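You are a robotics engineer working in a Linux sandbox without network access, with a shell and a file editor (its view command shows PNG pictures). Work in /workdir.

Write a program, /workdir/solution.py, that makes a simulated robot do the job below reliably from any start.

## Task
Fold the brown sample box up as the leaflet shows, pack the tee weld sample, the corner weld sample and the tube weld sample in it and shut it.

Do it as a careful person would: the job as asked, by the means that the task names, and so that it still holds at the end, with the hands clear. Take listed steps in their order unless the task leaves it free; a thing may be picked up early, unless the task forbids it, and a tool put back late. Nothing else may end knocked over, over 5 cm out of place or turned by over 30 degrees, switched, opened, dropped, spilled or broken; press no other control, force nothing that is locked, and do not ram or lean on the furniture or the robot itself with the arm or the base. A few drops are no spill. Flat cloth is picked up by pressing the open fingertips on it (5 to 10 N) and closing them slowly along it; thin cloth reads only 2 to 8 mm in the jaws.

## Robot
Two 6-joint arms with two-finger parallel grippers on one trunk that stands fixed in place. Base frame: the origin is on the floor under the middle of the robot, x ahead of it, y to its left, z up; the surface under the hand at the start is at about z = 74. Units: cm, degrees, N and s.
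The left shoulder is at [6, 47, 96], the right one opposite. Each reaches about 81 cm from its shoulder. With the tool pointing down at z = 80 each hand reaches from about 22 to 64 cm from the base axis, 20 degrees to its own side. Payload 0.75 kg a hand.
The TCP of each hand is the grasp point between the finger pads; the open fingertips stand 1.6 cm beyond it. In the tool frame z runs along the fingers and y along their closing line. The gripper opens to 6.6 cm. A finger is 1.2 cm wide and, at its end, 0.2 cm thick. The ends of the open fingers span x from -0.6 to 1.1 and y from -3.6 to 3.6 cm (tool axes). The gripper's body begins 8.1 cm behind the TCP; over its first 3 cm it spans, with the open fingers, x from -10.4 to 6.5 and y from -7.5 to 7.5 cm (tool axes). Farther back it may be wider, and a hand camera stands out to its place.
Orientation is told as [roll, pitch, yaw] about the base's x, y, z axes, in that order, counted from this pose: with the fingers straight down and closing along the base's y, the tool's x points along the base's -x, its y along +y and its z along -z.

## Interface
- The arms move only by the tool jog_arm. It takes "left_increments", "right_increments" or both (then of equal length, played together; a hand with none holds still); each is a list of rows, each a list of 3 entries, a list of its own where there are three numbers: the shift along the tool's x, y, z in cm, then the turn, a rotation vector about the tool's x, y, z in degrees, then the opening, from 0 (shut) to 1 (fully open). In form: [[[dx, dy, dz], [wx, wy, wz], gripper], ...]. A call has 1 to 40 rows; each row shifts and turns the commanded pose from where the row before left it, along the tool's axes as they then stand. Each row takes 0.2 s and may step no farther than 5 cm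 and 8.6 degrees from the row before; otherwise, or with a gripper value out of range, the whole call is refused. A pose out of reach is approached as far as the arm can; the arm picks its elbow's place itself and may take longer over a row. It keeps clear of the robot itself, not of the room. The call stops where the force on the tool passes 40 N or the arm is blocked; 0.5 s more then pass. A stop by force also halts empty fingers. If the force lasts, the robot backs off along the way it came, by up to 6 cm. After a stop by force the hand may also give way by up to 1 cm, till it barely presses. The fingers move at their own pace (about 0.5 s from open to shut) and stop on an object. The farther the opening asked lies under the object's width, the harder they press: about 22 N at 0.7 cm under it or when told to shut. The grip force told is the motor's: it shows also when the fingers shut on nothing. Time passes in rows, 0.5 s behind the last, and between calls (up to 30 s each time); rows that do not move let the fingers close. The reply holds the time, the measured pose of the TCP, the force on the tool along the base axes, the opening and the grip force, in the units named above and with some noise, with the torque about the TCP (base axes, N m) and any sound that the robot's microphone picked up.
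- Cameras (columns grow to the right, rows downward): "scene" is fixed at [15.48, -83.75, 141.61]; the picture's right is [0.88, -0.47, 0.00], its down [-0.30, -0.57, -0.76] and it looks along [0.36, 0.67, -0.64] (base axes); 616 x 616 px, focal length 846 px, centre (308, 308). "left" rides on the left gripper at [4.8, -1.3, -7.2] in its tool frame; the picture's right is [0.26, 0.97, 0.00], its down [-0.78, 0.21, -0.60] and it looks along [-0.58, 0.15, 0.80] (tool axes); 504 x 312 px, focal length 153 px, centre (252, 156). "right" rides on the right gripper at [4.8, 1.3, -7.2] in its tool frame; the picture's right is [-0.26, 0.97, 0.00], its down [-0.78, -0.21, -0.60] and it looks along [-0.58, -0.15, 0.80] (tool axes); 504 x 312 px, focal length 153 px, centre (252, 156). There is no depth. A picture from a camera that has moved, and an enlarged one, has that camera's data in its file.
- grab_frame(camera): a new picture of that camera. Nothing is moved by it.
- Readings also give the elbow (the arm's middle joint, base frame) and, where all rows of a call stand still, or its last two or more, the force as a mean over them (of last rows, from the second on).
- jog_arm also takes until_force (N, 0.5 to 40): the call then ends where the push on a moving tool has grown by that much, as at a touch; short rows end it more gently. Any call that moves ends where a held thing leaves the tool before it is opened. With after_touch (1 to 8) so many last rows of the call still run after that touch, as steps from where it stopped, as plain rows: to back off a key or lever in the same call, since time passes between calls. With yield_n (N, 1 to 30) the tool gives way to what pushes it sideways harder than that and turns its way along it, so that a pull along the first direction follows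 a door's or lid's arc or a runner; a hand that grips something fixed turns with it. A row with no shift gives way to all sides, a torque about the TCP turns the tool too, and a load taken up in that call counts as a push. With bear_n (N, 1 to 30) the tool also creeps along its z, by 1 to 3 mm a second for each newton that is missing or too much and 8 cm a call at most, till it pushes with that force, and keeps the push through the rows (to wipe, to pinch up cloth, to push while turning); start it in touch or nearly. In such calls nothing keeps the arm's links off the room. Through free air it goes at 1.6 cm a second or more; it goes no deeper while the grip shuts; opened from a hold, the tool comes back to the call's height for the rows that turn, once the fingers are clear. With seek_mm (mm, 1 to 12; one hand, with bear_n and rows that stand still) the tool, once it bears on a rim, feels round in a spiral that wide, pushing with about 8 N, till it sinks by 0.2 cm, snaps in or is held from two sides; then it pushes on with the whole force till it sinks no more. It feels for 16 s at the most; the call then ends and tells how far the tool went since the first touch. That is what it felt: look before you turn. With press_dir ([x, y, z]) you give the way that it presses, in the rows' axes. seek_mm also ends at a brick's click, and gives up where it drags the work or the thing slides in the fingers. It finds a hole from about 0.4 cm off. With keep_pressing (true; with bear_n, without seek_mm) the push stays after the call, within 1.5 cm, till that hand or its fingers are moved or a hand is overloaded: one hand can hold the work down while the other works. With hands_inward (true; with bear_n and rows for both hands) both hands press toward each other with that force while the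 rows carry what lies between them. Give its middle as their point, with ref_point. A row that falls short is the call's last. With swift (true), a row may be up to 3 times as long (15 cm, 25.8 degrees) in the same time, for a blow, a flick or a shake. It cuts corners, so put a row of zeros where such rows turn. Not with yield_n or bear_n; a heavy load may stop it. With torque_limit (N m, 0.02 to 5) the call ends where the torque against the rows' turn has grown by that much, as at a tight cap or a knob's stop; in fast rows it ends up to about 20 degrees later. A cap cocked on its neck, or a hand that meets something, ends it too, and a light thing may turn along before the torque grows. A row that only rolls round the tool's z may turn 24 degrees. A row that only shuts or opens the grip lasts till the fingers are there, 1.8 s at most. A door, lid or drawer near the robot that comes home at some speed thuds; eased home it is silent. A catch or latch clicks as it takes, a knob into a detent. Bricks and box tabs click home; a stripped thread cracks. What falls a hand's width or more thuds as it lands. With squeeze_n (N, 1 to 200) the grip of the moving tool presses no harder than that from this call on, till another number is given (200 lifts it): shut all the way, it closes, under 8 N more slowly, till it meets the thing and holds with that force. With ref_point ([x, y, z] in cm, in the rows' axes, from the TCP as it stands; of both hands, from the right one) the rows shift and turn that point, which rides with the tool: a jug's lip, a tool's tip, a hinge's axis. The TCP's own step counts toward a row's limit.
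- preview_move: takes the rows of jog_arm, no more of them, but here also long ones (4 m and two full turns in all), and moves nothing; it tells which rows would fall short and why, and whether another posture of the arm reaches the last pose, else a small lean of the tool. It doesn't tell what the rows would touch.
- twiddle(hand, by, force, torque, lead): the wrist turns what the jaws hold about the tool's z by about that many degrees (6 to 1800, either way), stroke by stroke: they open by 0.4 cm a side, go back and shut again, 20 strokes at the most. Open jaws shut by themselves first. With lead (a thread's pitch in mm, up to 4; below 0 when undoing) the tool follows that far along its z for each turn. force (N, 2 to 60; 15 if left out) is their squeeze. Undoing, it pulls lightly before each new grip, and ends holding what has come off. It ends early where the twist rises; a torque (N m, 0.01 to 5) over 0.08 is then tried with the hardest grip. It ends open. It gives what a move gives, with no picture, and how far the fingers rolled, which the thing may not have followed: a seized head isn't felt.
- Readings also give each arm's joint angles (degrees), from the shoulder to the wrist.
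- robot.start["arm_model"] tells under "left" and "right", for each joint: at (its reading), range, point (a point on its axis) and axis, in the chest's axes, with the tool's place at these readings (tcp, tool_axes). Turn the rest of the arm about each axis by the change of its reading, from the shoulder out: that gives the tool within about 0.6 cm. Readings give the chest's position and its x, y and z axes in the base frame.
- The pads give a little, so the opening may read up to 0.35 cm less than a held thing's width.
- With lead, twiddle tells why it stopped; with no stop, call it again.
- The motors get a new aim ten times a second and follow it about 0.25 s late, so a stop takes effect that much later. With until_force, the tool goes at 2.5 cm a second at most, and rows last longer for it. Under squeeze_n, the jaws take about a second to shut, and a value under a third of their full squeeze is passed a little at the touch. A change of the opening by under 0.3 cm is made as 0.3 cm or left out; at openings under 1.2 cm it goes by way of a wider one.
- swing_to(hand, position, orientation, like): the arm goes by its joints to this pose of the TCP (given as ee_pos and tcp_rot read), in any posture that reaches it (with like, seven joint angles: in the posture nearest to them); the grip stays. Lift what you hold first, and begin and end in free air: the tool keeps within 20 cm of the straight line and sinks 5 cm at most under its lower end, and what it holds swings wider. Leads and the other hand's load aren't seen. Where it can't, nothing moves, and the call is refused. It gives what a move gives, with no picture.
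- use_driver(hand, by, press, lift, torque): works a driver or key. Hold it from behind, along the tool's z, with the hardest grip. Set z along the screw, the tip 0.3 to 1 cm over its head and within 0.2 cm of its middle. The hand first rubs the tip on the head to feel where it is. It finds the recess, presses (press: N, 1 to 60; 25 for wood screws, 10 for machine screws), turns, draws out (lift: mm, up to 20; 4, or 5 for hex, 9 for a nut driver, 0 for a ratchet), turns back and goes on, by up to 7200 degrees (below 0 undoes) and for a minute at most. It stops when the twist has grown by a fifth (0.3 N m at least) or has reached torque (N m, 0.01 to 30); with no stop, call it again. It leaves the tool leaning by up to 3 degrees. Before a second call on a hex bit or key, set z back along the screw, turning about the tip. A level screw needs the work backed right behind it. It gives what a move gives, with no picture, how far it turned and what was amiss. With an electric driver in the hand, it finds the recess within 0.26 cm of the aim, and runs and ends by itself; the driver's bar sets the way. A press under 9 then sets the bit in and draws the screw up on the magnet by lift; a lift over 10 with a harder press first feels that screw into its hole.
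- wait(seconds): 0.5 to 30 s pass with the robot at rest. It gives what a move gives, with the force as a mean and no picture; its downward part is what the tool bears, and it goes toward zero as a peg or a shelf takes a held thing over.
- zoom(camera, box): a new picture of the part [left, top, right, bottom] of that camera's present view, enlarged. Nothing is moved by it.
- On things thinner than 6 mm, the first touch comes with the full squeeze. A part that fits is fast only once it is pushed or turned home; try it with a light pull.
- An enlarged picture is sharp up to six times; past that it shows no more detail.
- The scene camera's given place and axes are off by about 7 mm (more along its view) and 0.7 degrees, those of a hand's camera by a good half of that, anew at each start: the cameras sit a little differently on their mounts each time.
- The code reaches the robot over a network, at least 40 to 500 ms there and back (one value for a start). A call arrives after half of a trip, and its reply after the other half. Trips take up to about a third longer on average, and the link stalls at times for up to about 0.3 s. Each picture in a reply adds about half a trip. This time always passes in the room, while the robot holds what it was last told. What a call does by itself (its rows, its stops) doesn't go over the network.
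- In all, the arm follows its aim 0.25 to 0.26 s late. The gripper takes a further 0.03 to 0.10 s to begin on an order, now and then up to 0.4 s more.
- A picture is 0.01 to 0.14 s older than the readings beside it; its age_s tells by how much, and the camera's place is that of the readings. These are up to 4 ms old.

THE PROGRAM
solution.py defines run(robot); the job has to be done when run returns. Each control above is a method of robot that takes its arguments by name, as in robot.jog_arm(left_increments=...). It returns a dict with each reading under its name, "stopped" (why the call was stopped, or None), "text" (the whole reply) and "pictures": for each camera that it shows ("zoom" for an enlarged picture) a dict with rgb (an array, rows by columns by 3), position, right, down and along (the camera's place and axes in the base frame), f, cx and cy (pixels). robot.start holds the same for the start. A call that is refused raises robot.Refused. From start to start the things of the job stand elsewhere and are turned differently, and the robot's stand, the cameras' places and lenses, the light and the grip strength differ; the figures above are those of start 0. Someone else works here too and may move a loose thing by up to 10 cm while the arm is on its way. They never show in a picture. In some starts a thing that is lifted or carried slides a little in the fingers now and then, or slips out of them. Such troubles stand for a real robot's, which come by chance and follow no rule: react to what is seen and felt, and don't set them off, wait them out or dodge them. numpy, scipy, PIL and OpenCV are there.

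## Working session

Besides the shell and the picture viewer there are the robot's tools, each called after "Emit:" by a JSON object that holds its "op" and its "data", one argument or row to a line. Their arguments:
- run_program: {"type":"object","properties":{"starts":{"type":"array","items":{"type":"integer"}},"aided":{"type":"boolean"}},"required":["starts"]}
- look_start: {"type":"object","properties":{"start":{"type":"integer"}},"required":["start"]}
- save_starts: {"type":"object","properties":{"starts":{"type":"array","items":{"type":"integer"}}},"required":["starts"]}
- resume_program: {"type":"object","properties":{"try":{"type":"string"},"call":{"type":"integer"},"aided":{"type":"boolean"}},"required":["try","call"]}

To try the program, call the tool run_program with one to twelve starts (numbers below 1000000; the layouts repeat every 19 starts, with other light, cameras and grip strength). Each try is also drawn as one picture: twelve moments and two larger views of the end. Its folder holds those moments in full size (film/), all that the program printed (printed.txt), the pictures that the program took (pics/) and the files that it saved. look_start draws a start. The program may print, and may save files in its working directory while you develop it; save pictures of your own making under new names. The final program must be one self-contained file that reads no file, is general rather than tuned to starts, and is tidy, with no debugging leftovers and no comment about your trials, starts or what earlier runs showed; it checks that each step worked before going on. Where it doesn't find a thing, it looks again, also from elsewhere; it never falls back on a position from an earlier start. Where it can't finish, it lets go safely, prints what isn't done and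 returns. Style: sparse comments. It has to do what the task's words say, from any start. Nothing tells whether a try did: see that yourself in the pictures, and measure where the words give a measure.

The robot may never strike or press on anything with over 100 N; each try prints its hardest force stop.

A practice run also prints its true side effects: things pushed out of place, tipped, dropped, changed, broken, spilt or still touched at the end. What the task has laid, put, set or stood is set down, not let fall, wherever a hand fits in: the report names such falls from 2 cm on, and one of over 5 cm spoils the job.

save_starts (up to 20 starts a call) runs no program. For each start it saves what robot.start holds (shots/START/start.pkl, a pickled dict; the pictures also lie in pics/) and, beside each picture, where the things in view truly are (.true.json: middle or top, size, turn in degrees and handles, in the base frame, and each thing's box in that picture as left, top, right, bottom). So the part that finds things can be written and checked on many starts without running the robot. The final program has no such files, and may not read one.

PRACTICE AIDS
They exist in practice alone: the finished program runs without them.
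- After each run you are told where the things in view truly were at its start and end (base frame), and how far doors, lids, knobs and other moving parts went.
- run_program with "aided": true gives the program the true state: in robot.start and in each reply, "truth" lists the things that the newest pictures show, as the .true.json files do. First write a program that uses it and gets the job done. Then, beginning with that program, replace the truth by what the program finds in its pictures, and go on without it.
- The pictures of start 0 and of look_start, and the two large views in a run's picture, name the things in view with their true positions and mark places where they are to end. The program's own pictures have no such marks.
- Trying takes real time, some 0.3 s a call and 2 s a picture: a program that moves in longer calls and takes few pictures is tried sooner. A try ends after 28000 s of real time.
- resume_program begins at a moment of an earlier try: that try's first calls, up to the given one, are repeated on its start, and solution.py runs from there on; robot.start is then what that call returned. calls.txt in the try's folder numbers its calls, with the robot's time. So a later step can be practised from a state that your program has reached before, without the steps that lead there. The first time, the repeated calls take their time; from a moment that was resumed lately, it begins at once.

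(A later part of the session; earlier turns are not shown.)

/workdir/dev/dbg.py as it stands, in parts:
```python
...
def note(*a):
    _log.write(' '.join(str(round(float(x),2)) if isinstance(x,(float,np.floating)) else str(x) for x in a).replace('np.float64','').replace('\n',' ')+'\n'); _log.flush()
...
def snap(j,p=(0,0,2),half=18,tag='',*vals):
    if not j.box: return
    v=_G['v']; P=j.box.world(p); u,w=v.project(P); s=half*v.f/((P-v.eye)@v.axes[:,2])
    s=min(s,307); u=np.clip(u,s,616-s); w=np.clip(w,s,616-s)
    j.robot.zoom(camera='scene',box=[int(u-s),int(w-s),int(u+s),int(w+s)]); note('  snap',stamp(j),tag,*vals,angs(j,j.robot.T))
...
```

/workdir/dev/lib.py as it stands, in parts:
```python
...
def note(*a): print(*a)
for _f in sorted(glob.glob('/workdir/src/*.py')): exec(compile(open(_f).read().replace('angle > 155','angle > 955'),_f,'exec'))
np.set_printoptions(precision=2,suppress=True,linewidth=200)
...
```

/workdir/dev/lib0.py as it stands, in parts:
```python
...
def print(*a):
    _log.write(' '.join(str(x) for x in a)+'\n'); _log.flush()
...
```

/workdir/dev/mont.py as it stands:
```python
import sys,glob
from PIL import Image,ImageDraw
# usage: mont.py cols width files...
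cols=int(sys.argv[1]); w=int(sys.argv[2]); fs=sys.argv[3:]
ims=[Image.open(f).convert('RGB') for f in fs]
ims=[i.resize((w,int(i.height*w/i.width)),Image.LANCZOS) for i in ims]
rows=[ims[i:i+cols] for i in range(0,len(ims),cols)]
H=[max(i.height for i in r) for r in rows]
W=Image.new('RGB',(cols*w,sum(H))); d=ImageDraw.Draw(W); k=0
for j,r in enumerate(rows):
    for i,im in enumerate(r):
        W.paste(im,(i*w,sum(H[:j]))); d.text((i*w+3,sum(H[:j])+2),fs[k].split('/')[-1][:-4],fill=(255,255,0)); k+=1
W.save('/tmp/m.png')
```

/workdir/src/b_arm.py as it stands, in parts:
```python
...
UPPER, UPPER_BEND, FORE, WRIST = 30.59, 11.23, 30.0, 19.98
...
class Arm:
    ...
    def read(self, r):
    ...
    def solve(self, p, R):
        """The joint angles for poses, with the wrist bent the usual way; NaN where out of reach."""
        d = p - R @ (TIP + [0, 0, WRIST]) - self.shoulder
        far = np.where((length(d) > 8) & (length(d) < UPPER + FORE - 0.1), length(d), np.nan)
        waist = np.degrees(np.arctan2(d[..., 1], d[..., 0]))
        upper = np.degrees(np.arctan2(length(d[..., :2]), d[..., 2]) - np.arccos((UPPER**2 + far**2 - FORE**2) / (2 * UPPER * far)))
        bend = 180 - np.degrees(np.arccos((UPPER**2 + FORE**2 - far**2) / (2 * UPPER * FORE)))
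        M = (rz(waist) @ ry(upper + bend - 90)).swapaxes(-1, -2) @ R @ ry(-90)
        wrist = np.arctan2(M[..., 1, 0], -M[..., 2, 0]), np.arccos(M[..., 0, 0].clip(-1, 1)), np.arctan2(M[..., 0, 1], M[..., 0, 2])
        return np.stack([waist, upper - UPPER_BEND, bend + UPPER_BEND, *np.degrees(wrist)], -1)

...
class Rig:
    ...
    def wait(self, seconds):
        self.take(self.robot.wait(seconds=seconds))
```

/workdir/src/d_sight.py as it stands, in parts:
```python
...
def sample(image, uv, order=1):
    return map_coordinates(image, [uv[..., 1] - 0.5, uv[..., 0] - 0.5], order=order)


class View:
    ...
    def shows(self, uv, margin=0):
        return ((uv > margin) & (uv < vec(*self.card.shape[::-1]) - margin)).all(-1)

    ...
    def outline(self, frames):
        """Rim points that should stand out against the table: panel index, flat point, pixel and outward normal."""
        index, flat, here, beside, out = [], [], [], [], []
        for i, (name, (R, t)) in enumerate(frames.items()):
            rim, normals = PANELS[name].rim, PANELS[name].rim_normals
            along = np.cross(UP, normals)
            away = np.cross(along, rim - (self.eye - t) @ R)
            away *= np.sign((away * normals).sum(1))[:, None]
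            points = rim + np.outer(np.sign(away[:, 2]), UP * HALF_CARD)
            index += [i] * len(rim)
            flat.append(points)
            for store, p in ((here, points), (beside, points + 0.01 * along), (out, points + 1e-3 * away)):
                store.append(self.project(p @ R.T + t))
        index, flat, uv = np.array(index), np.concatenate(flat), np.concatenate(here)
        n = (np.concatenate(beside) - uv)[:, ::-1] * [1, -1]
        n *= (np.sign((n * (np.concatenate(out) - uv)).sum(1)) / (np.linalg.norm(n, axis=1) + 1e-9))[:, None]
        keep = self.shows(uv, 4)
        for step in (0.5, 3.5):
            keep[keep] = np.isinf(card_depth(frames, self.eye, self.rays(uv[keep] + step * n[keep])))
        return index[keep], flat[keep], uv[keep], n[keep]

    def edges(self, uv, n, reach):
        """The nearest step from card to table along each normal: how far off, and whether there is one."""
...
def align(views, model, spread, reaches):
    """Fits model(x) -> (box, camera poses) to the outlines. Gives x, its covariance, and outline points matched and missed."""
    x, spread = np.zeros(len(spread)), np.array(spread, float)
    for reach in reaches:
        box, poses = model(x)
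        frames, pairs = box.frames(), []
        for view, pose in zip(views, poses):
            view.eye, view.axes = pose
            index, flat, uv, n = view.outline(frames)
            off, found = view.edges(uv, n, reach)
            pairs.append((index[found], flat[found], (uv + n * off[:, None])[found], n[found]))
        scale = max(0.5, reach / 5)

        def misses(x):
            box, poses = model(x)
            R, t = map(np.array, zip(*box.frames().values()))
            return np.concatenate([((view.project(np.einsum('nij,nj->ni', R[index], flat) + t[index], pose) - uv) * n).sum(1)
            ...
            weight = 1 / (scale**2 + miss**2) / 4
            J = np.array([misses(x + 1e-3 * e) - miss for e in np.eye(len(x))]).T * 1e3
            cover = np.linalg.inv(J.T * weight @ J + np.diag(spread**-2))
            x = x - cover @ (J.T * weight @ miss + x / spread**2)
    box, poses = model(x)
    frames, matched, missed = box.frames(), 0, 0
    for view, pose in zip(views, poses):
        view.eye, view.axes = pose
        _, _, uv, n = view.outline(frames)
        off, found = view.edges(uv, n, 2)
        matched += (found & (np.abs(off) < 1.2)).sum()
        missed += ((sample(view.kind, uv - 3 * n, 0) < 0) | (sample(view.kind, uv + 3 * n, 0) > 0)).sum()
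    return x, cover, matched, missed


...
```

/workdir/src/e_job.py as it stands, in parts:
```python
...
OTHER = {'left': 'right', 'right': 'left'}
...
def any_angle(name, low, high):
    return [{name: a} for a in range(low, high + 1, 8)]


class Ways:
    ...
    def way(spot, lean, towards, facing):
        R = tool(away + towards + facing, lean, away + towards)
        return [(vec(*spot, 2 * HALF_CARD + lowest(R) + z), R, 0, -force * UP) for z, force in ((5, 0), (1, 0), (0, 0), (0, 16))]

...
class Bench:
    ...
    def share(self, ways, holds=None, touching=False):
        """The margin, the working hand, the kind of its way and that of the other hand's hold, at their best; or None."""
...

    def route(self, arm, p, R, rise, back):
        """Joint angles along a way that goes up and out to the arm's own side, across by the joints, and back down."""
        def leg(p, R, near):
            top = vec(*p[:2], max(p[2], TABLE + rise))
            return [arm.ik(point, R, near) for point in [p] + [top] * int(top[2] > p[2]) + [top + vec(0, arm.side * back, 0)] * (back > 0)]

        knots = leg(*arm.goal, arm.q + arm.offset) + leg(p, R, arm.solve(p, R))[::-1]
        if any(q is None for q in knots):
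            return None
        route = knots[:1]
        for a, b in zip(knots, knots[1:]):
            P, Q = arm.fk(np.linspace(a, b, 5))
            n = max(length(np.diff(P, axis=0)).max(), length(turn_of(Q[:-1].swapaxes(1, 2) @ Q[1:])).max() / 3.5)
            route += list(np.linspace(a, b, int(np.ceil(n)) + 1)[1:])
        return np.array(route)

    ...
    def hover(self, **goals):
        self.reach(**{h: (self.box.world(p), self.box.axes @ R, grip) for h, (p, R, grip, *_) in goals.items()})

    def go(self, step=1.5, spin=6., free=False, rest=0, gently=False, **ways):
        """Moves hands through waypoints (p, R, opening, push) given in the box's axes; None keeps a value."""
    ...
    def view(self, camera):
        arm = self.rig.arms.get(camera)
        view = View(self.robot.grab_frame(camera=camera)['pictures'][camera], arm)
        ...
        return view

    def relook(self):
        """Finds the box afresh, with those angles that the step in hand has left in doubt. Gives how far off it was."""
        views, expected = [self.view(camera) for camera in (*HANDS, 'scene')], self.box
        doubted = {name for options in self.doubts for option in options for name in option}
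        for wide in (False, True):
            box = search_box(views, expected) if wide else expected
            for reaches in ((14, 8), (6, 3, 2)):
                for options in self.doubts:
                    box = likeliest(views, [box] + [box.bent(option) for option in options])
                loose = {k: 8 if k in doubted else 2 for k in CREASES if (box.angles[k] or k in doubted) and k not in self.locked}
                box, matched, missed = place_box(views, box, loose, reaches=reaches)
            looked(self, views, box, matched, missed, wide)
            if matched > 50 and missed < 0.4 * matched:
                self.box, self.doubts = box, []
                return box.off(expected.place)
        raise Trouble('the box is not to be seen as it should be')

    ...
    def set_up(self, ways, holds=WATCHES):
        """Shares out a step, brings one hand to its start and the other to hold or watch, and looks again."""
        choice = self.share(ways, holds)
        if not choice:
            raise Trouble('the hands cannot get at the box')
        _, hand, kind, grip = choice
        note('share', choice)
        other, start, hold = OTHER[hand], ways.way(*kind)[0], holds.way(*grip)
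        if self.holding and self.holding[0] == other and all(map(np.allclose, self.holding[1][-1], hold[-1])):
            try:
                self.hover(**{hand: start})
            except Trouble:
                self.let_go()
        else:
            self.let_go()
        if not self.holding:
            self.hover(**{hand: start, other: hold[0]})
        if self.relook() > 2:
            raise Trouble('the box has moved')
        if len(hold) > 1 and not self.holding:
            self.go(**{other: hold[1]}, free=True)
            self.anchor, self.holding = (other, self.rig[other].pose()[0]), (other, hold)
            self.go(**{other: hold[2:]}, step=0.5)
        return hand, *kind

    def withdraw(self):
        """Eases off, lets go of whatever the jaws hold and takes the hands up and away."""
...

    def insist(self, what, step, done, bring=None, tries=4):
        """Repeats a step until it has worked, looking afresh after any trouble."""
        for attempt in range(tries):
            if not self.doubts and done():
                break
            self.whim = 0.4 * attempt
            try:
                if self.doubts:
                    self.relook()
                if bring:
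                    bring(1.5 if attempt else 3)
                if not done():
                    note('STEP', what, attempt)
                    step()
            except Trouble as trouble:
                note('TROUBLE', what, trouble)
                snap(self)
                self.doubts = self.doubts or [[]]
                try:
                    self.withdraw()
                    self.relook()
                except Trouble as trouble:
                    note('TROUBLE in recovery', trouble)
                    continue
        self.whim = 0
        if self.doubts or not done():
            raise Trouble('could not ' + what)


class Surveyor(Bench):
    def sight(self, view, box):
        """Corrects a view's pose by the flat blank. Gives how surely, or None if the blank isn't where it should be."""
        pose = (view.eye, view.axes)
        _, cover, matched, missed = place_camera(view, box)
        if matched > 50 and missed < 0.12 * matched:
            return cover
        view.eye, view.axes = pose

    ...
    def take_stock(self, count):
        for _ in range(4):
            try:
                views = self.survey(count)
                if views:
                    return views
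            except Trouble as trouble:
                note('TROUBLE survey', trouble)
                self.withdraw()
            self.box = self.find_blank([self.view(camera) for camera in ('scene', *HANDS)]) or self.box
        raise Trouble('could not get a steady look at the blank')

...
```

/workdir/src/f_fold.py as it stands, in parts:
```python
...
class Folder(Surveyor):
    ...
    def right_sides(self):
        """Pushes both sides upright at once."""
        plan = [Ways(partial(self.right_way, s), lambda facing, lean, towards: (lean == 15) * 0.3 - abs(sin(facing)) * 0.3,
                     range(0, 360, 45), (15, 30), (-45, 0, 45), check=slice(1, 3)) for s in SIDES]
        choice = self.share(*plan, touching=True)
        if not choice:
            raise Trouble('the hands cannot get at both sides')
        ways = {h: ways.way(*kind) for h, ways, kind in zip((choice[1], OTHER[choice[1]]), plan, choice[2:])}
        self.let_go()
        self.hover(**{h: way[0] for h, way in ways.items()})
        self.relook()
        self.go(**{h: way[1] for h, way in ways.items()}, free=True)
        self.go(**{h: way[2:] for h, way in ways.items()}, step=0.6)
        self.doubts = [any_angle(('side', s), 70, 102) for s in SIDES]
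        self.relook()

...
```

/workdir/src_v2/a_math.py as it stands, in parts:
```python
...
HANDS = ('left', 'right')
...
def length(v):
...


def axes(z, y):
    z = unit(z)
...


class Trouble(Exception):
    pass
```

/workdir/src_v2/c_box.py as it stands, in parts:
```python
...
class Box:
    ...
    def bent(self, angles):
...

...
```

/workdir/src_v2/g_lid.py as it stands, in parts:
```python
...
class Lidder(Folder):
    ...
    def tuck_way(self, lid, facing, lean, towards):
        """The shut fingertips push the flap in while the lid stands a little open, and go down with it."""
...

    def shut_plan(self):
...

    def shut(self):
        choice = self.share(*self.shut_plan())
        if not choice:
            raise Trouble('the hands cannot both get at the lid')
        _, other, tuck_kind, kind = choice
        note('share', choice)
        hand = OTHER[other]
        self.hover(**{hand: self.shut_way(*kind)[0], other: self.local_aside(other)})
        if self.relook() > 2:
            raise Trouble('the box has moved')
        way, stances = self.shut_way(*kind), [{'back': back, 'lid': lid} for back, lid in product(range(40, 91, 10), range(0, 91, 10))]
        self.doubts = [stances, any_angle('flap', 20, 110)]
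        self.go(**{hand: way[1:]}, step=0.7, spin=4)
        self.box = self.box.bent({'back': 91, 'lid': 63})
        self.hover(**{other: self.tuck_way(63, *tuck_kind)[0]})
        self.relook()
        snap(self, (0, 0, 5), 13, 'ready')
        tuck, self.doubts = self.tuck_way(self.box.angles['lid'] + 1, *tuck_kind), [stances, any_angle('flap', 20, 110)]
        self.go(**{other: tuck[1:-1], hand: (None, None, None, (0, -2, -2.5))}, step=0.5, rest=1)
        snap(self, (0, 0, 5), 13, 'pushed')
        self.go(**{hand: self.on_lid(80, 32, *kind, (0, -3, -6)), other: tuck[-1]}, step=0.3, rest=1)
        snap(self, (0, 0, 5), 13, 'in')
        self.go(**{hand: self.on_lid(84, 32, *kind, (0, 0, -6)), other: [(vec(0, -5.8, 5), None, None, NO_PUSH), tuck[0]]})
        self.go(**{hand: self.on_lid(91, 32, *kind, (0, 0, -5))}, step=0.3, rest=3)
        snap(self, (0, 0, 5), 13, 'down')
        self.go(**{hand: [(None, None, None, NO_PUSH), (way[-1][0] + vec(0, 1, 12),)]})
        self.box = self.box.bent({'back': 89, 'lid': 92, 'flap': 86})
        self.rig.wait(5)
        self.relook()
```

```bash
cd /workdir && cat dev/lg.sh; grep -v "sample?" runs/085_start28/log.txt | sed -n '8,75p' | cut -c1-170
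```

```text
#!/bin/sh
# lg.sh RUN_START 'from pattern' [lines]: a tidy piece of one log
cd /workdir; sed -n "/$2/,\$p" runs/$1/log.txt | grep -vE "${X:-sample\?|  gap|misses}" | sed -E 's/array//g; s/([0-9]\.[0-9]{2})[0-9]+/\1/g; s/ +/ /g; s/[()]//g' | head -${3:-30} | cut -c1-${W:-190}
place ((2.0), array([ 38.,   0., -36.]), 2)
place ((1.6313289171267447), array([ 32.5,  -6. , -42. ]), 2)
place ((2.0), array([ 35.,  -1., -33.]), 2)
CHECKPOINT survey #21 t=23 real 37
STEP put the tee sample aside 0
transfer tee ('left', ((((48.4693758293734), (13.023974268793683), (-77.24751376024224)), []), 180, (0, 0)))
  spotted #25 t=37 tee [26.4 -5.  18. ] err[-0.6  0.   0. ]
  gap 0.22
  gap 0.22
  gap 0.22
  gap 0.22
  spotted #34 t=54 tee [26.7 26.9 18. ] err[-0.7  0.1  0. ]
STEP put the corner sample aside 0
  spotted #39 t=58 tee [26.8 26.8 18. ] err[-0.6  0.   0. ] corner [ 35.4  11.6 228. ] err[ -0.6   0.2 363. ] tube [ 27.5 -45.4  38. ] err[ -0.1  -0.2 181. ]
STEP put the corner sample aside 1
transfer corner ('left', ((((49.81055118509085), (-5.174961102958593), (132.7524862397578)), []), 0, (0, 0)))
  spotted #43 t=65 corner [ 35.4  11.5 226. ] err[ -0.6   0.1 361. ]
  gap 0.2
  gap 0.2
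  gap 0.2
  gap 0.2
  spotted #52 t=82 corner [45.1 29.6 48. ] err[ -0.7   0.1 180. ]
CHECKPOINT cleared #52 t=82 real 86
STEP bring the box within reach 0
drag {'right': array([-0.,  3.])} [39.66 -0.16 95.25]
  look #56 t=86  540/4 [ 44.4 -20.1  95.2] err[-0.4  0.   0.2]
  misses [ 0.55 -0.23  0.  ]
  misses [ 0.61 -0.27  0.  ]
  misses [-0.12 -0.13  0.  ]
  look #65 t=98  424/3 [41.4 -5.2 93.9] err[-0.5  0.2 -0.1]
drag {'left': array([11., -0.]), 'right': array([-11.,   0.])} [39.67 -0.25 93.94]
  look #69 t=103  328/4 [41.4 -5.2 93.9] err[-0.5  0.2 -0.1]
  misses [ 0.12 -0.55  0.  ] [ 0.29 -0.26  0.  ]
  misses [-0.08 -0.33  0.  ] [ 0.33 -0.24  0.  ]
  misses [-0.23 -0.07  0.  ] [ 0.36 -0.17  0.  ]
  look #79 t=113  358/3 [40.  -1.  93.4] err[-0.5  0.1  0.4]
drag {'left': array([11.,  0.]), 'right': array([-6. , -7.6])} [39.88 -3.66 48.26]
  look #83 t=119  312/12 [40.1 -1.  92.9] err[-0.4  0.1 -0.1]
  misses [0.11 0.02 0.  ] [0.35 0.4  0.  ]
  misses [0.08 0.2  0.  ] [0.16 0.08 0.  ]
  misses [0.08 0.2  0.  ] [0.16 0.08 0.  ]
  look #91 t=128  83/304 [39.5 -4.  59.3] err[ 0.2  0.2 -6.7]
  look #91 t=128 WIDE 396/7 [38.8 -4.1 65.9] err[-0.5  0.1 -0.1]
drag {'left': array([ 6., 12.]), 'right': array([ 0. , -7.6])} [37.74 -5.41 11.93]
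  look #95 t=131  351/42 [38.9 -4.2 66.2] err[-0.4  0.   0.2]
  misses [-0.6  -0.81  0.  ] [0.44 0.16 0.  ]
  misses [-0.38 -0.25  0.  ] [0.38 0.01 0.  ]
  misses [-0.36 -0.24  0.  ] [ 0.17 -0.15  0.  ]
  look #105 t=144  47/371 [36.9 -5.6 14.8] err[  0.4   0.4 -22.2]
  look #105 t=144 WIDE 342/9 [36.1 -6.  37.9] err[-0.4  0.   0.9]
drag {'left': array([ 6., 12.]), 'right': array([ 6. , -7.6])} [36.01 -5.68 -2.04]
  look #109 t=147  346/16 [36.1 -6.  38.1] err[-0.4 -0.   1.1]
  misses [-0.43 -0.26  0.  ] [0.22 0.42 0.  ]
  misses [-0.42 -0.41  0.  ] [0.08 0.21 0.  ]
  misses [-0.37 -0.45  0.  ] [0.06 0.13 0.  ]
  look #119 t=158  408/3 [35.4 -6.7 12.9] err[-0.4 -0.  -0.1]
drag {'left': array([ 6., 17.]), 'right': array([-0., -3.])} [ 36.   -3.5 -42. ]
  look #123 t=160  457/7 [35.3 -6.7 13.6] err[-0.5 -0.   0.6]
  misses [ 0.01 -0.34  0.  ] [ 0.21 -0.05  0.  ]
  misses [-0.02  0.33  0.  ] [ 0.23 -0.14  0.  ]
  misses [ 0.09 -0.01  0.  ] [ 0.22 -0.15  0.  ]
  look #132 t=172  23/458 [ 36.5  -3.2 -40.6] err[  1.1   0.9 -38.6]
  look #132 t=172 WIDE 406/8 [34.9 -4.1 -1.2] err[-0.5 -0.   0.8]
drag {'left': array([ 6., 17.]), 'right': array([ 6., -3.])} [ 36.   -3.5 -42. ]
  look #136 t=174  433/19 [34.9 -4.1 -1.1] err[-0.5  0.   0.9]
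  misses [ 0.14 -0.06  0.  ] [0.55 0.2  0.  ]
  misses [ 0.12 -0.08  0.  ] [ 0.37 -0.18  0.  ]
  misses [-0.13  0.21  0.  ] [ 0.29 -0.26  0.  ]
```

```bash
cd /workdir && for s in 28 31; do X='zzz' W=220 dev/lg.sh 085_start$s 'STEP shut' 14; done; ls runs/085_start28/pics | grep png | tail -12; ls runs/085_start31/pics | grep png | tail -8
```

```text
STEP shut the lid 0
share 3.0, 'right', 315, 20, -90, 180, 0
 look #630 t=856 580/2 rbe=114/89 bw=41/41 lw=101/98 rw=105/98 fl=79/77 [ 35.2 -0.7 -33.5] err[-0.3 0.3 0.5]
 look #636 t=871 405/16 rbe=114/94 bw=92/91 lid=59/57 lw=101/98 rw=106/98 fl=49/77 [ 35.1 -1.1 -34.2] err[-0.4 0.1 -0.2]
 snap #637 t=871 ready rbe=114/94 bw=92/91 lid=59/57 lw=101/98 rw=106/98 fl=49/77 [ 35.1 -1.1 -34.2] err[-0.4 0.1 -0.2]
 snap #639 t=875 pushed rbe=114/90 bw=92/91 lid=59/65 lw=101 rw=106/98 fl=49/77 [ 35.1 -1.1 -34.2] err[ 0.1 -0.1 1.8]
 snap #641 t=879 in rbe=114/90 bw=92/91 lid=59/81 lw=101 rw=106/98 fl=49/54 [ 35.1 -1.1 -34.2] err[0.5 0.3 2.8]
 snap #644 t=882 down rbe=114/92 bw=92/91 lid=59/84 lw=101 rw=106/98 fl=49/38 [ 35.1 -1.1 -34.2] err[0.6 0.6 3.8]
 look #649 t=891 629/2 rbe=114/90 bw=52/52 lid=47/47 lw=101/96 rw=102/98 fl=73/61 [ 34.1 -1.8 -37.8] err[-0.4 0.1 0.2]
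STEP shut the lid 1
share 3.0, 'right', 225, 20, -90, 180, 0
 look #653 t=894 670/1 rbe=114/90 bw=52/52 lid=48/47 lw=101/96 rw=103/98 fl=70/61 [ 34.1 -1.7 -37.8] err[-0.4 0.2 0.2]
 look #659 t=908 443/8 bw=84/83 lid=70/70 lw=101/94 rw=103/93 fl=45/61 [ 34. -1.8 -38. ] err[-0.5 0.1 0. ]
 snap #660 t=908 ready bw=84/83 lid=70/70 lw=101/94 rw=103/93 fl=45/61 [ 34. -1.8 -38. ] err[-0.5 0.1 0. ]
STEP shut the lid 0
share 3.0, 'right', 315, 20, -90, 180, 0
 look #498 t=829 673/17 bw=41/41 lw=98/98 rw=105/99 fl=58/61 [ 35.3 -1. -33.6] err[-0.2 0.2 0.4]
 look #504 t=845 468/18 bw=93/91 lid=60/61 lw=99/98 rw=104/99 fl=73/60 [ 35.2 -1.3 -33.6] err[-0.3 0.1 0.4]
 snap #505 t=845 ready bw=93/91 lid=60/61 lw=99/98 rw=104/99 fl=73/60 [ 35.2 -1.3 -33.6] err[-0.3 0.1 0.4]
 snap #507 t=851 pushed bw=93/89 lid=60/67 lw=99/98 rw=104 fl=73/60 [ 35.2 -1.3 -33.6] err[0.4 0.5 0.4]
 snap #509 t=854 in bw=93/91 lid=60/81 lw=99/98 rw=104 fl=73/53 [ 35.2 -1.3 -33.6] err[0.4 0.6 1.4]
 snap #512 t=859 down bw=93/89 lid=60/86 lw=99/98 rw=104 fl=73/32 [ 35.2 -1.3 -33.6] err[0.5 0.8 1.4]
 look #517 t=868 508/26 bw=51/52 lid=50/49 lw=99/98 rw=103/99 fl=51/49 [ 34.5 -2.2 -35. ] err[-0.3 0.1 -0. ]
STEP shut the lid 1
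share 3.0, 'right', 225, 20, -90, 180, 0
 look #521 t=872 600/7 bw=53/52 lid=48/49 lw=101/98 rw=103/99 fl=50/49 [ 34.5 -2.1 -35.3] err[-0.3 0.2 -0.3]
 look #527 t=888 454/20 bw=74/76 lid=70/67 lw=100/93 rw=103/93 fl=47/49 [ 34.6 -2.8 -35.3] err[-0.3 0.1 0.7]
 snap #528 t=888 ready bw=74/78 lid=70/67 lw=100/93 rw=103/93 fl=47/49 [ 34.6 -2.8 -35.3] err[-0.3 0.1 0.7]
678_right.png
679_scene.png
683_left.png
684_right.png
685_scene.png
686_zoom.png
688_zoom.png
690_zoom.png
693_zoom.png
696_left.png
697_right.png
698_scene.png
557_scene.png
558_zoom.png
560_zoom.png
562_zoom.png
565_zoom.png
568_left.png
569_right.png
570_scene.png
```

```bash
cd /workdir && for s in 28 31; do X='zzz' W=220 dev/lg.sh 085_start$s 'STEP shut the lid 1' 14 | tail -n +6; done; ls runs/085_start28/pics | grep zoom.png | tail -8; python3 dev/mont.py 4 400 $(ls runs/085_start28/pics/*zoom.png | tail -8)
```

```text
 snap #662 t=912 pushed bw=84/84 lid=70/74 lw=101/94 rw=103/93 fl=45/109 [ 34. -1.8 -38. ] err[-0.5 -0.2 1. ]
 snap #664 t=914 in bw=84/85 lid=70/82 lw=101/94 rw=103/93 fl=45/100 [ 34. -1.8 -38. ] err[-0.6 -0.3 1. ]
 snap #667 t=918 down bw=84/88 lid=70/96 lw=101/94 rw=103/93 fl=45/83 [ 34. -1.8 -38. ] err[-0.6 -0.3 1. ]
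 look #672 t=926 580/16 bw=88/87 lid=94/94 lw=101/94 rw=103/93 fl=52/85 [ 33.9 -1.8 -39.1] err[-0.4 0.1 -0.1]
CHECKPOINT shut_lid #674 t=932 real 772
DONE #674 t=932
 snap #530 t=894 pushed bw=74/83 lid=70/73 lw=100/94 rw=103 fl=47/109 [ 34.6 -2.8 -35.3] err[ 0.1 -0.2 -0.3]
 snap #532 t=896 in bw=74/85 lid=70/81 lw=100/94 rw=103 fl=47/98 [ 34.6 -2.8 -35.3] err[-0.1 -0.3 -0.3]
 snap #535 t=900 down bw=74/87 lid=70/97 lw=100/94 rw=103 fl=47/83 [ 34.6 -2.8 -35.3] err[-0.1 -0.3 -0.3]
 look #540 t=910 521/22 bw=88/87 lid=95/97 lw=100/94 rw=103 fl=86/83 [ 34.2 -2.5 -35.6] err[-0.3 0.2 0.4]
CHECKPOINT shut_lid #542 t=916 real 683
DONE #542 t=916
663_zoom.png
665_zoom.png
667_zoom.png
670_zoom.png
686_zoom.png
688_zoom.png
690_zoom.png
693_zoom.png
```

View /tmp/m.png

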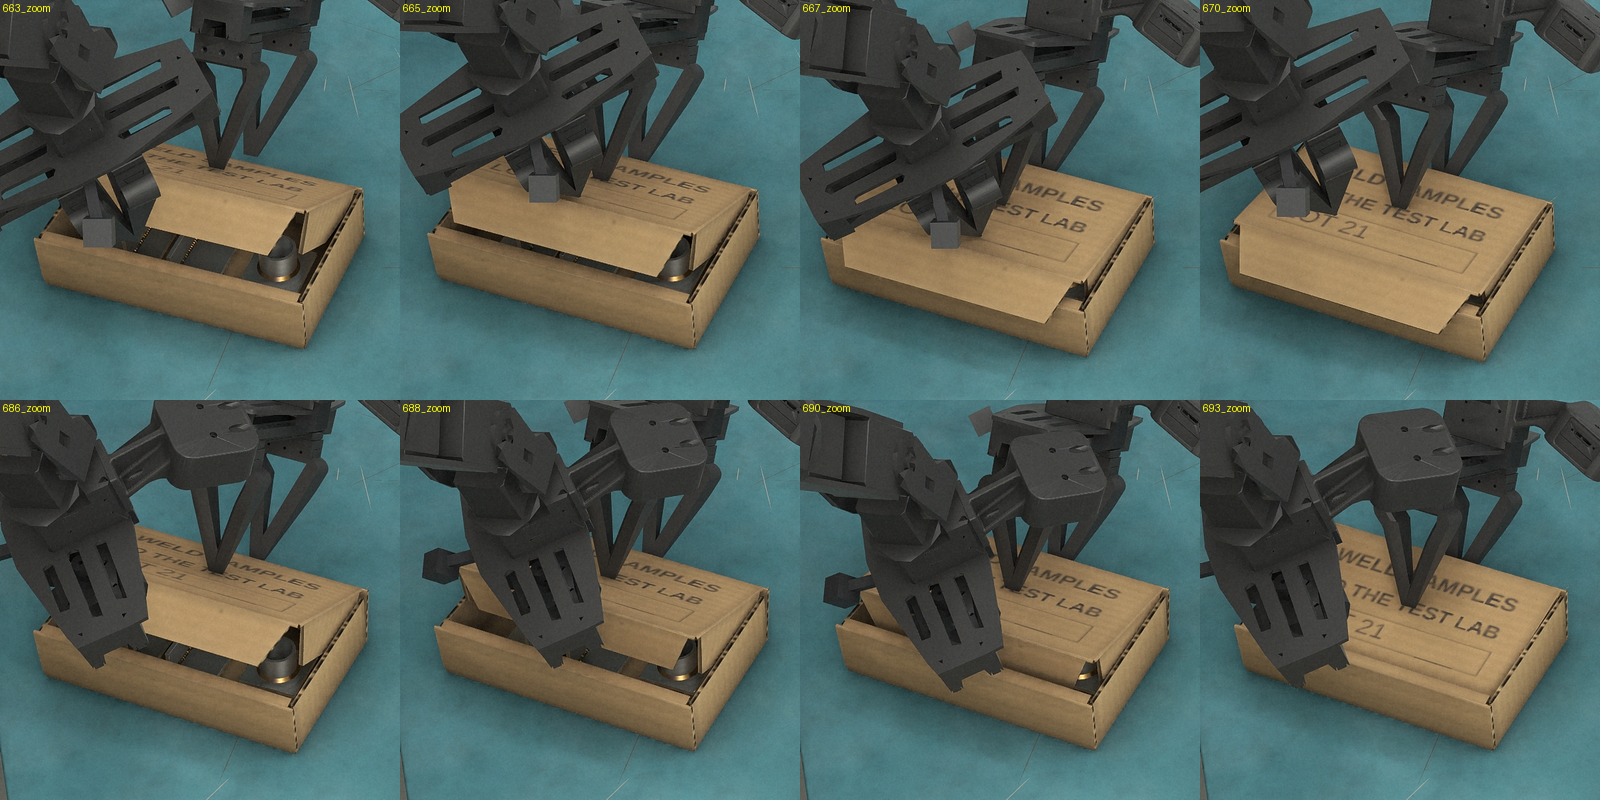

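```bash
cd /workdir && X='zzz' W=200 dev/lg.sh 084_start13 'STEP shut' 10; tail -12 runs/077_start8/log.txt | cut -c1-200; python3 dev/mont.py 3 530 runs/085_start28/pics/66{0,1,2}_*[tse].png runs/085_start28/pics/68{3,4,5}_*[tse].png
```

```text
STEP shut the lid 0
share 2.66, 'right', 0, 20, -110, 180, 0
 look #538 t=1024 391/9 bw=41/41 lw=104/97 rw=102/99 fl=65/64 [ 35.2 -1. -33.4] err[ 0.1 0.3 -0.4]
 look #544 t=1042 340/0 bw=94/91 lid=62/64 lw=104/97 rw=101/99 fl=67/64 [ 35.2 -1.5 -32.6] err[ 0.3 0.2 -0.6]
 snap #545 t=1042 ready bw=94/91 lid=62/64 lw=104/97 rw=101/99 fl=67/64 [ 35.2 -1.5 -32.6] err[ 0.3 0.2 -0.6]
 snap #547 t=1048 pushed bw=94/83 lid=62/72 lw=104/97 rw=101 fl=67/104 [ 35.2 -1.5 -32.6] err[0.8 0.5 1.4]
 snap #549 t=1052 in bw=94/86 lid=62/86 lw=104/96 rw=101 fl=67/99 [ 35.2 -1.5 -32.6] err[0.6 0.3 1.4]
 snap #552 t=1057 down bw=94/88 lid=62/96 lw=104/96 rw=101 fl=67/84 [ 35.2 -1.5 -32.6] err[0.5 0.3 1.4]
 look #557 t=1067 706/5 bw=92/87 lid=83/96 lw=104/96 rw=101/98 fl=58/84 [ 34.8 -1.6 -34.5] err[ 0.2 0.3 -0.5]
CHECKPOINT shut_lid #559 t=1074 real 95
SNAP 405 t=643.7 pushed rfe=90 lbe=89 rbe=90 fw=89 wt=80 iw=99 bw=83 lid=72 lw=97 rw=95 fl=103 box=[33.9, -2.0]-35 err [ 0.2 -0.4  0.7]
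   l [-0.27  3.81  4.65] want [-0.08  4.3   4.6 ] F [ 7.68  2.94 -0.5 ] g 5.97 r [ 0.34 -3.89  7.22] want [-0.   -4.15  7.18] F [ -0.9  -19.98   2.6 ] g 0.0
SNAP 407 t=646.5 in rs=91 rfe=90 lbe=89 rbe=89 fw=89 wt=80 iw=99 bw=86 lid=84 rw=94 fl=101 box=[34.0, -1.9]-35 err [ 0.1 -0.5  0.7]
   l [-0.05  3.25  3.47] want [0.   3.39 3.47] F [-11.74   8.7    9.4 ] g 6.08 r [ 0.37 -4.42  4.65] want [ 0.   -4.76  4.59] F [ 2.1  -1.84  5.2 ] g 0.0
SNAP 409 t=648.8 free rs=91 lbe=89 rbe=89 fw=89 wt=80 iw=99 bw=87 lid=95 lw=95 rw=93 fl=84 box=[34.0, -1.8]-35 err [ 0.1 -0.6  0.7]
   l [-0.28  3.44  2.37] want [-0.    3.34  3.13] F [-4.37 -1.04  6.1 ] g 6.05 r [ 0.26 -8.92 10.36] want [ 0.   -8.88 10.42] F [-0.32  9.7  -3.6 ] g 0.0
SNAP 411 t=650.6 down rs=91 lbe=90 rbe=89 fw=89 wt=80 iw=99 bw=87 lid=96 lw=95 rw=93 fl=83 box=[34.0, -1.8]-35 err [ 0.1 -0.6  0.7]
   l [-0.26  3.4   2.24] want [0.   3.29 2.53] F [-2.28  0.14  7.1 ] g 6.02 r [ 0.22 -9.01 10.35] want [ 0.   -8.88 10.42] F [-0.35  7.26 -3.3 ] g 0.0
SNAP 413 t=653.6 after rs=91 rfe=90 lbe=89 rbe=89 fw=89 wt=80 iw=99 bw=87 lid=96 rw=93 fl=83 box=[34.0, -1.9]-35 err [ 0.1 -0.5  0.7]
SNAP 415 t=657.4 after rs=91 rfe=90 rbe=89 fw=89 wt=80 iw=99 bw=87 lid=96 lw=95 rw=93 fl=83 box=[34.0, -1.9]-35 err [ 0.1 -0.5  0.7]
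SNAP 417 t=668.2 after rs=91 rfe=90 rbe=89 fw=89 wt=80 iw=99 bw=87 lid=96 lw=95 rw=93 fl=83 box=[34.0, -1.9]-35 err [ 0.1 -0.5  0.7]
SNAP 419 t=689.1 after rs=91 rfe=90 rbe=89 fw=89 wt=80 iw=99 bw=87 lid=96 lw=95 rw=93 fl=83 box=[34.0, -1.9]-35 err [ 0.1 -0.5  0.7]
```

View /tmp/m.png

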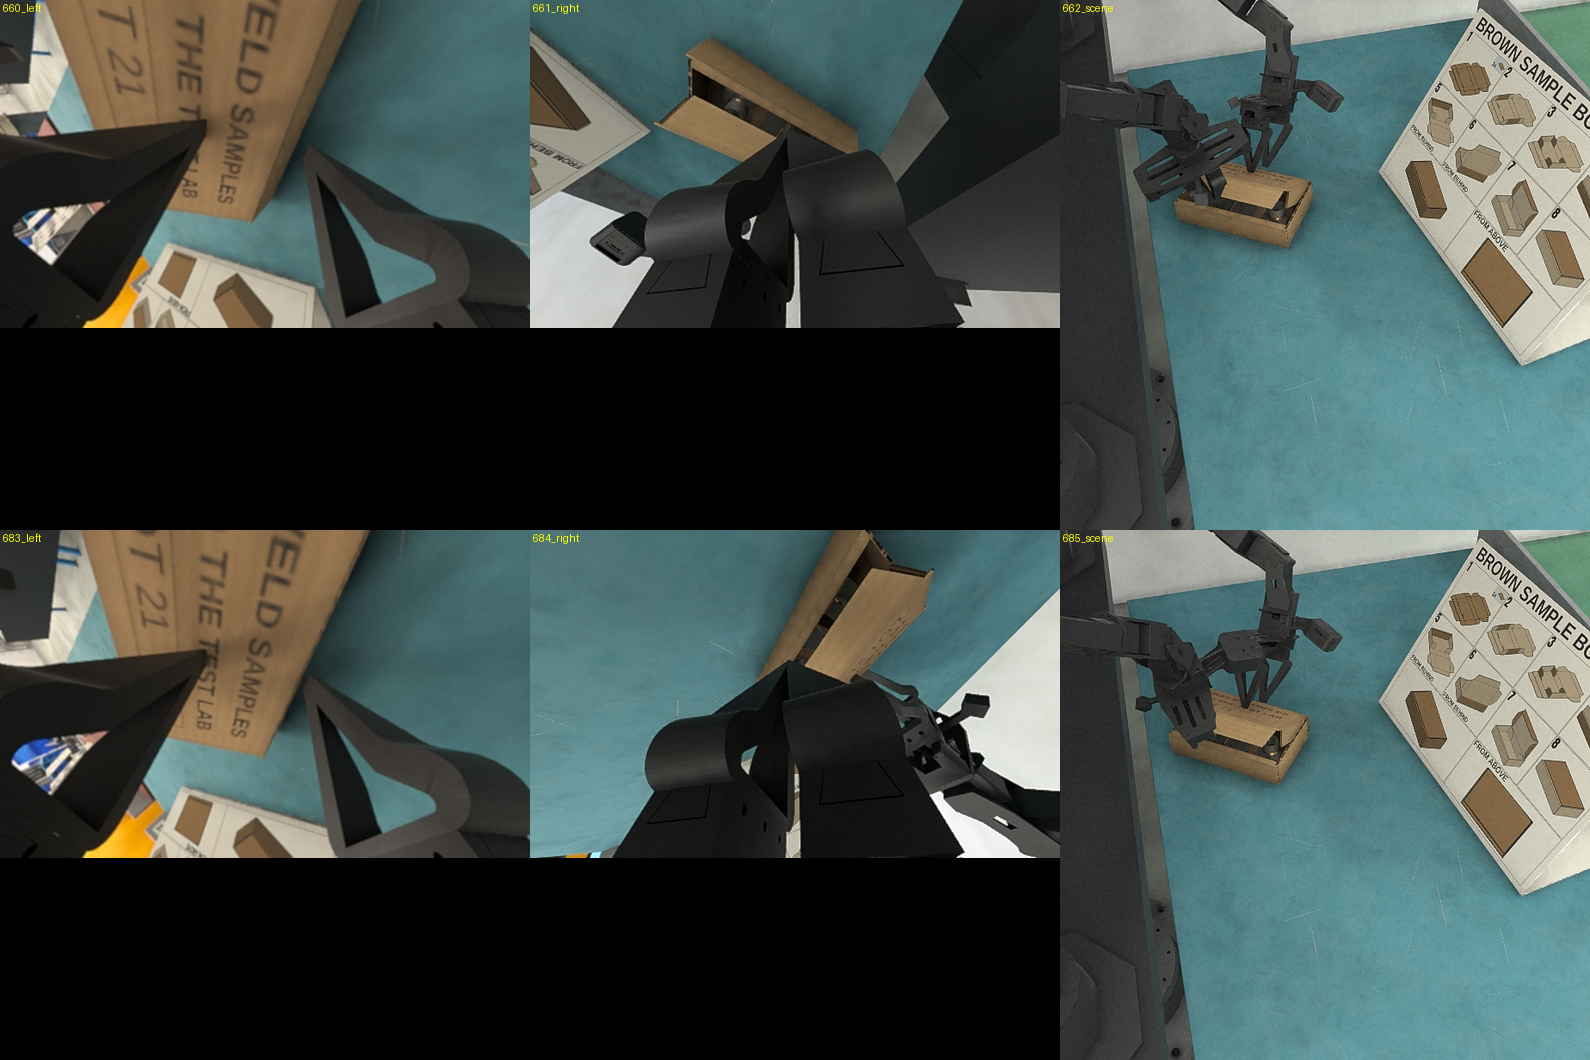

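```bash
cd /workdir && rm -rf src_v3 && cp -r src src_v3 && cat > /tmp/p.py <<'EOF'
import re
def sub(f,a,b,n=1):
    s=open('/workdir/src/'+f).read(); assert s.count(a)>=1,(f,a); assert n==0 or s.count(a)==n,(f,a,s.count(a)); open('/workdir/src/'+f,'w').write(s.replace(a,b))
EOF
cp /tmp/p.py dev/p.py; cat > /tmp/e.py <<'EOF'
exec(open('/workdir/dev/p.py').read())
sub('b_arm.py','UPPER + FORE - 0.1','UPPER + FORE - 0.002')
sub('a_math.py','''class Trouble(Exception):
    pass
''','''class Trouble(Exception):
    pass


class Cramped(Trouble):
    """The hands cannot carry out a plan with the box where it stands."""

    def __init__(self, *plan):
        super().__init__('the hands cannot get at the box')
        self.plan = plan
''')
# outline scale
sub('d_sight.py','''        """Rim points that should stand out against the table: panel index, flat point, pixel and outward normal."""
        index, flat, here, beside, out = [], [], [], [], []''','''        """Rim points that should stand out against the table: panel index, flat point, pixel, outward normal and pixels per cm."""
        index, flat, here, beside, out, seen = [], [], [], [], [], []''')
sub('d_sight.py','''            flat.append(points)
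''','''            flat.append(points)
            seen.append(points @ R.T + t - self.eye)
''')
sub('d_sight.py','''        keep = self.shows(uv, 4)
''','''        seen = np.concatenate(seen)
        keep = self.shows(uv, 4) & (seen[:, 2] < -0.15 * length(seen))
''')
sub('d_sight.py','return index[keep], flat[keep], uv[keep], n[keep]','return index[keep], flat[keep], uv[keep], n[keep], self.f / (seen[keep] @ self.axes[:, 2])')
sub('d_sight.py','index, flat, uv, n = view.outline(frames)','index, flat, uv, n, _ = view.outline(frames)')
sub('d_sight.py','''        _, _, uv, n = view.outline(frames)
        off, found = view.edges(uv, n, 2)
        matched += (found & (np.abs(off) < 1.2)).sum()
        missed += ((sample(view.kind, uv - 3 * n, 0) < 0) | (sample(view.kind, uv + 3 * n, 0) > 0)).sum()''','''        _, _, uv, n, scale = view.outline(frames)
        off, found = view.edges(uv, n, 2)
        step = n * np.maximum(3, 0.35 * scale)[:, None]
        matched += (found & (np.abs(off) < 1.2)).sum()
        missed += ((sample(view.kind, uv - step, 0) < 0) | (sample(view.kind, uv + step, 0) > 0)).sum()''')
sub('e_job.py','''    def relook(self):
        """Finds the box afresh, with those angles that the step in hand has left in doubt. Gives how far off it was."""
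        views, expected = [self.view(camera) for camera in (*HANDS, 'scene')], self.box''','''    def relook(self, hoped=()):
        """Finds the box afresh, with those angles that the step in hand has left in doubt. Gives how far off it was."""
        views, expected = [self.view(camera) for camera in (*HANDS, 'scene')], self.box.bent(dict(hoped))''')
for f in ('f_fold.py','g_lid.py'):
    s=open('/workdir/src/'+f).read()
    s,k=re.subn(r'self\.box = self\.box\.bent\((.*)\)\n\s+self\.relook\(\)',r'self.relook(\1)',s); print(f,k)
    open('/workdir/src/'+f,'w').write(s)
sub('e_job.py','''        choice = self.share(ways, holds)
        if not choice:
            raise Trouble('the hands cannot get at the box')
        _, hand, kind, grip = choice
        note('share', choice)
''','''        hand, kind, grip = self.agree(ways, holds)
''')
sub('e_job.py','''    def route(self, arm''','''    def agree(self, *plan):
        choice = self.share(*plan)
        if not choice:
            raise Cramped(*plan)
        note('share', choice)
        return choice[1:]

    def route(self, arm''')
sub('f_fold.py','''        choice = self.share(*plan, touching=True)
        if not choice:
            raise Trouble('the hands cannot get at both sides')
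        ways = {h: ways.way(*kind) for h, ways, kind in zip((choice[1], OTHER[choice[1]]), plan, choice[2:])}''','''        hand, *kinds = self.agree(*plan, True)
        ways = {h: ways.way(*kind) for h, ways, kind in zip((hand, OTHER[hand]), plan, kinds)}''')
sub('g_lid.py','''        choice = self.share(*self.shut_plan())
        if not choice:
            raise Trouble('the hands cannot both get at the lid')
        _, other, tuck_kind, kind = choice
        note('share', choice)
''','''        other, tuck_kind, kind = self.agree(*self.shut_plan())
''')
sub('g_lid.py','''        self.go(**{hand: way[1:]}, step=0.7, spin=4)
        self.box = self.box.bent({'back': 91, 'lid': 63})
        self.hover(**{other: self.tuck_way(63, *tuck_kind)[0]})
        self.relook()
        snap(self, (0, 0, 5), 13, 'ready')
        tuck, self.doubts = self.tuck_way(self.box.angles['lid'] + 1, *tuck_kind), [stances, any_angle('flap', 20, 110)]
        self.go(**{other: tuck[1:-1], hand: (None, None, None, (0, -2, -2.5))}, step=0.5, rest=1)
''','''        self.go(**{hand: way[1:] + [(None, None, None, (0, -2, -2.5))]}, step=0.7, spin=4)
        self.box = self.box.bent({'back': 91, 'lid': 65})
        self.hover(**{other: self.tuck_way(66, *tuck_kind)[0]})
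        self.relook()
        snap(self, (0, 0, 5), 13, 'ready')
        tuck = self.tuck_way(self.box.angles['back'] + self.box.angles['lid'] - 88, *tuck_kind)
        self.doubts = [stances, any_angle('flap', 20, 110)]
        self.go(**{other: tuck[1:-1]}, step=0.5, rest=1)
''')
sub('g_lid.py','''        self.box = self.box.bent({'back': 89, 'lid': 92, 'flap': 86})
        self.rig.wait(5)
        self.relook()''','''        self.rig.wait(5)
        self.relook({'back': 88, 'lid': 94, 'flap': 84})''')
s=open('/workdir/src/e_job.py').read()
a=s.index('    def insist('); b=s.index('class Surveyor')
s=s[:a]+'''    def recover(self):
        """Draws back after trouble and finds the box again; if that fails it stays in doubt."""
        self.doubts = self.doubts or [[]]
        for step in (self.withdraw, self.relook):
            try:
                step()
            except Trouble as trouble:
                note('TROUBLE in recovery', trouble)
                continue


'''+s[b:]
open('/workdir/src/e_job.py','w').write(s)
sub('e_job.py','''                note('TROUBLE survey', trouble)
                self.withdraw()
''','''                note('TROUBLE survey', trouble)
                self.recover()
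                self.doubts = []
''')
EOF
python3 /tmp/e.py; grep -n "relook(" src/f_fold.py src/g_lid.py | cut -c1-150
```

```text
f_fold.py 4
g_lid.py 4
src/f_fold.py:90:            self.relook({name: 14})
src/f_fold.py:106:        self.relook(self.doubts[0][11])
src/f_fold.py:136:        self.relook({name: 96})
src/f_fold.py:150:        self.relook()
src/f_fold.py:154:        self.relook()
src/f_fold.py:173:        self.relook({'front': 44, 'top': 4, 'inner': 3})
src/f_fold.py:220:        self.relook()
src/f_fold.py:277:        if self.relook() > 2:
src/f_fold.py:289:        self.relook()
src/g_lid.py:40:        self.relook()
src/g_lid.py:62:        self.relook({'back': 44})
src/g_lid.py:95:        self.relook({name: 0.6 * (kind[3] - 20)})
src/g_lid.py:122:        self.relook({name: 64 if name == 'flap' else 96})
src/g_lid.py:135:        self.relook({'base': 0, 'back': self.box.angles['base']})
src/g_lid.py:174:        if self.relook() > 2:
src/g_lid.py:181:        self.relook()
src/g_lid.py:194:        self.relook({'back': 88, 'lid': 94, 'flap': 84})
```

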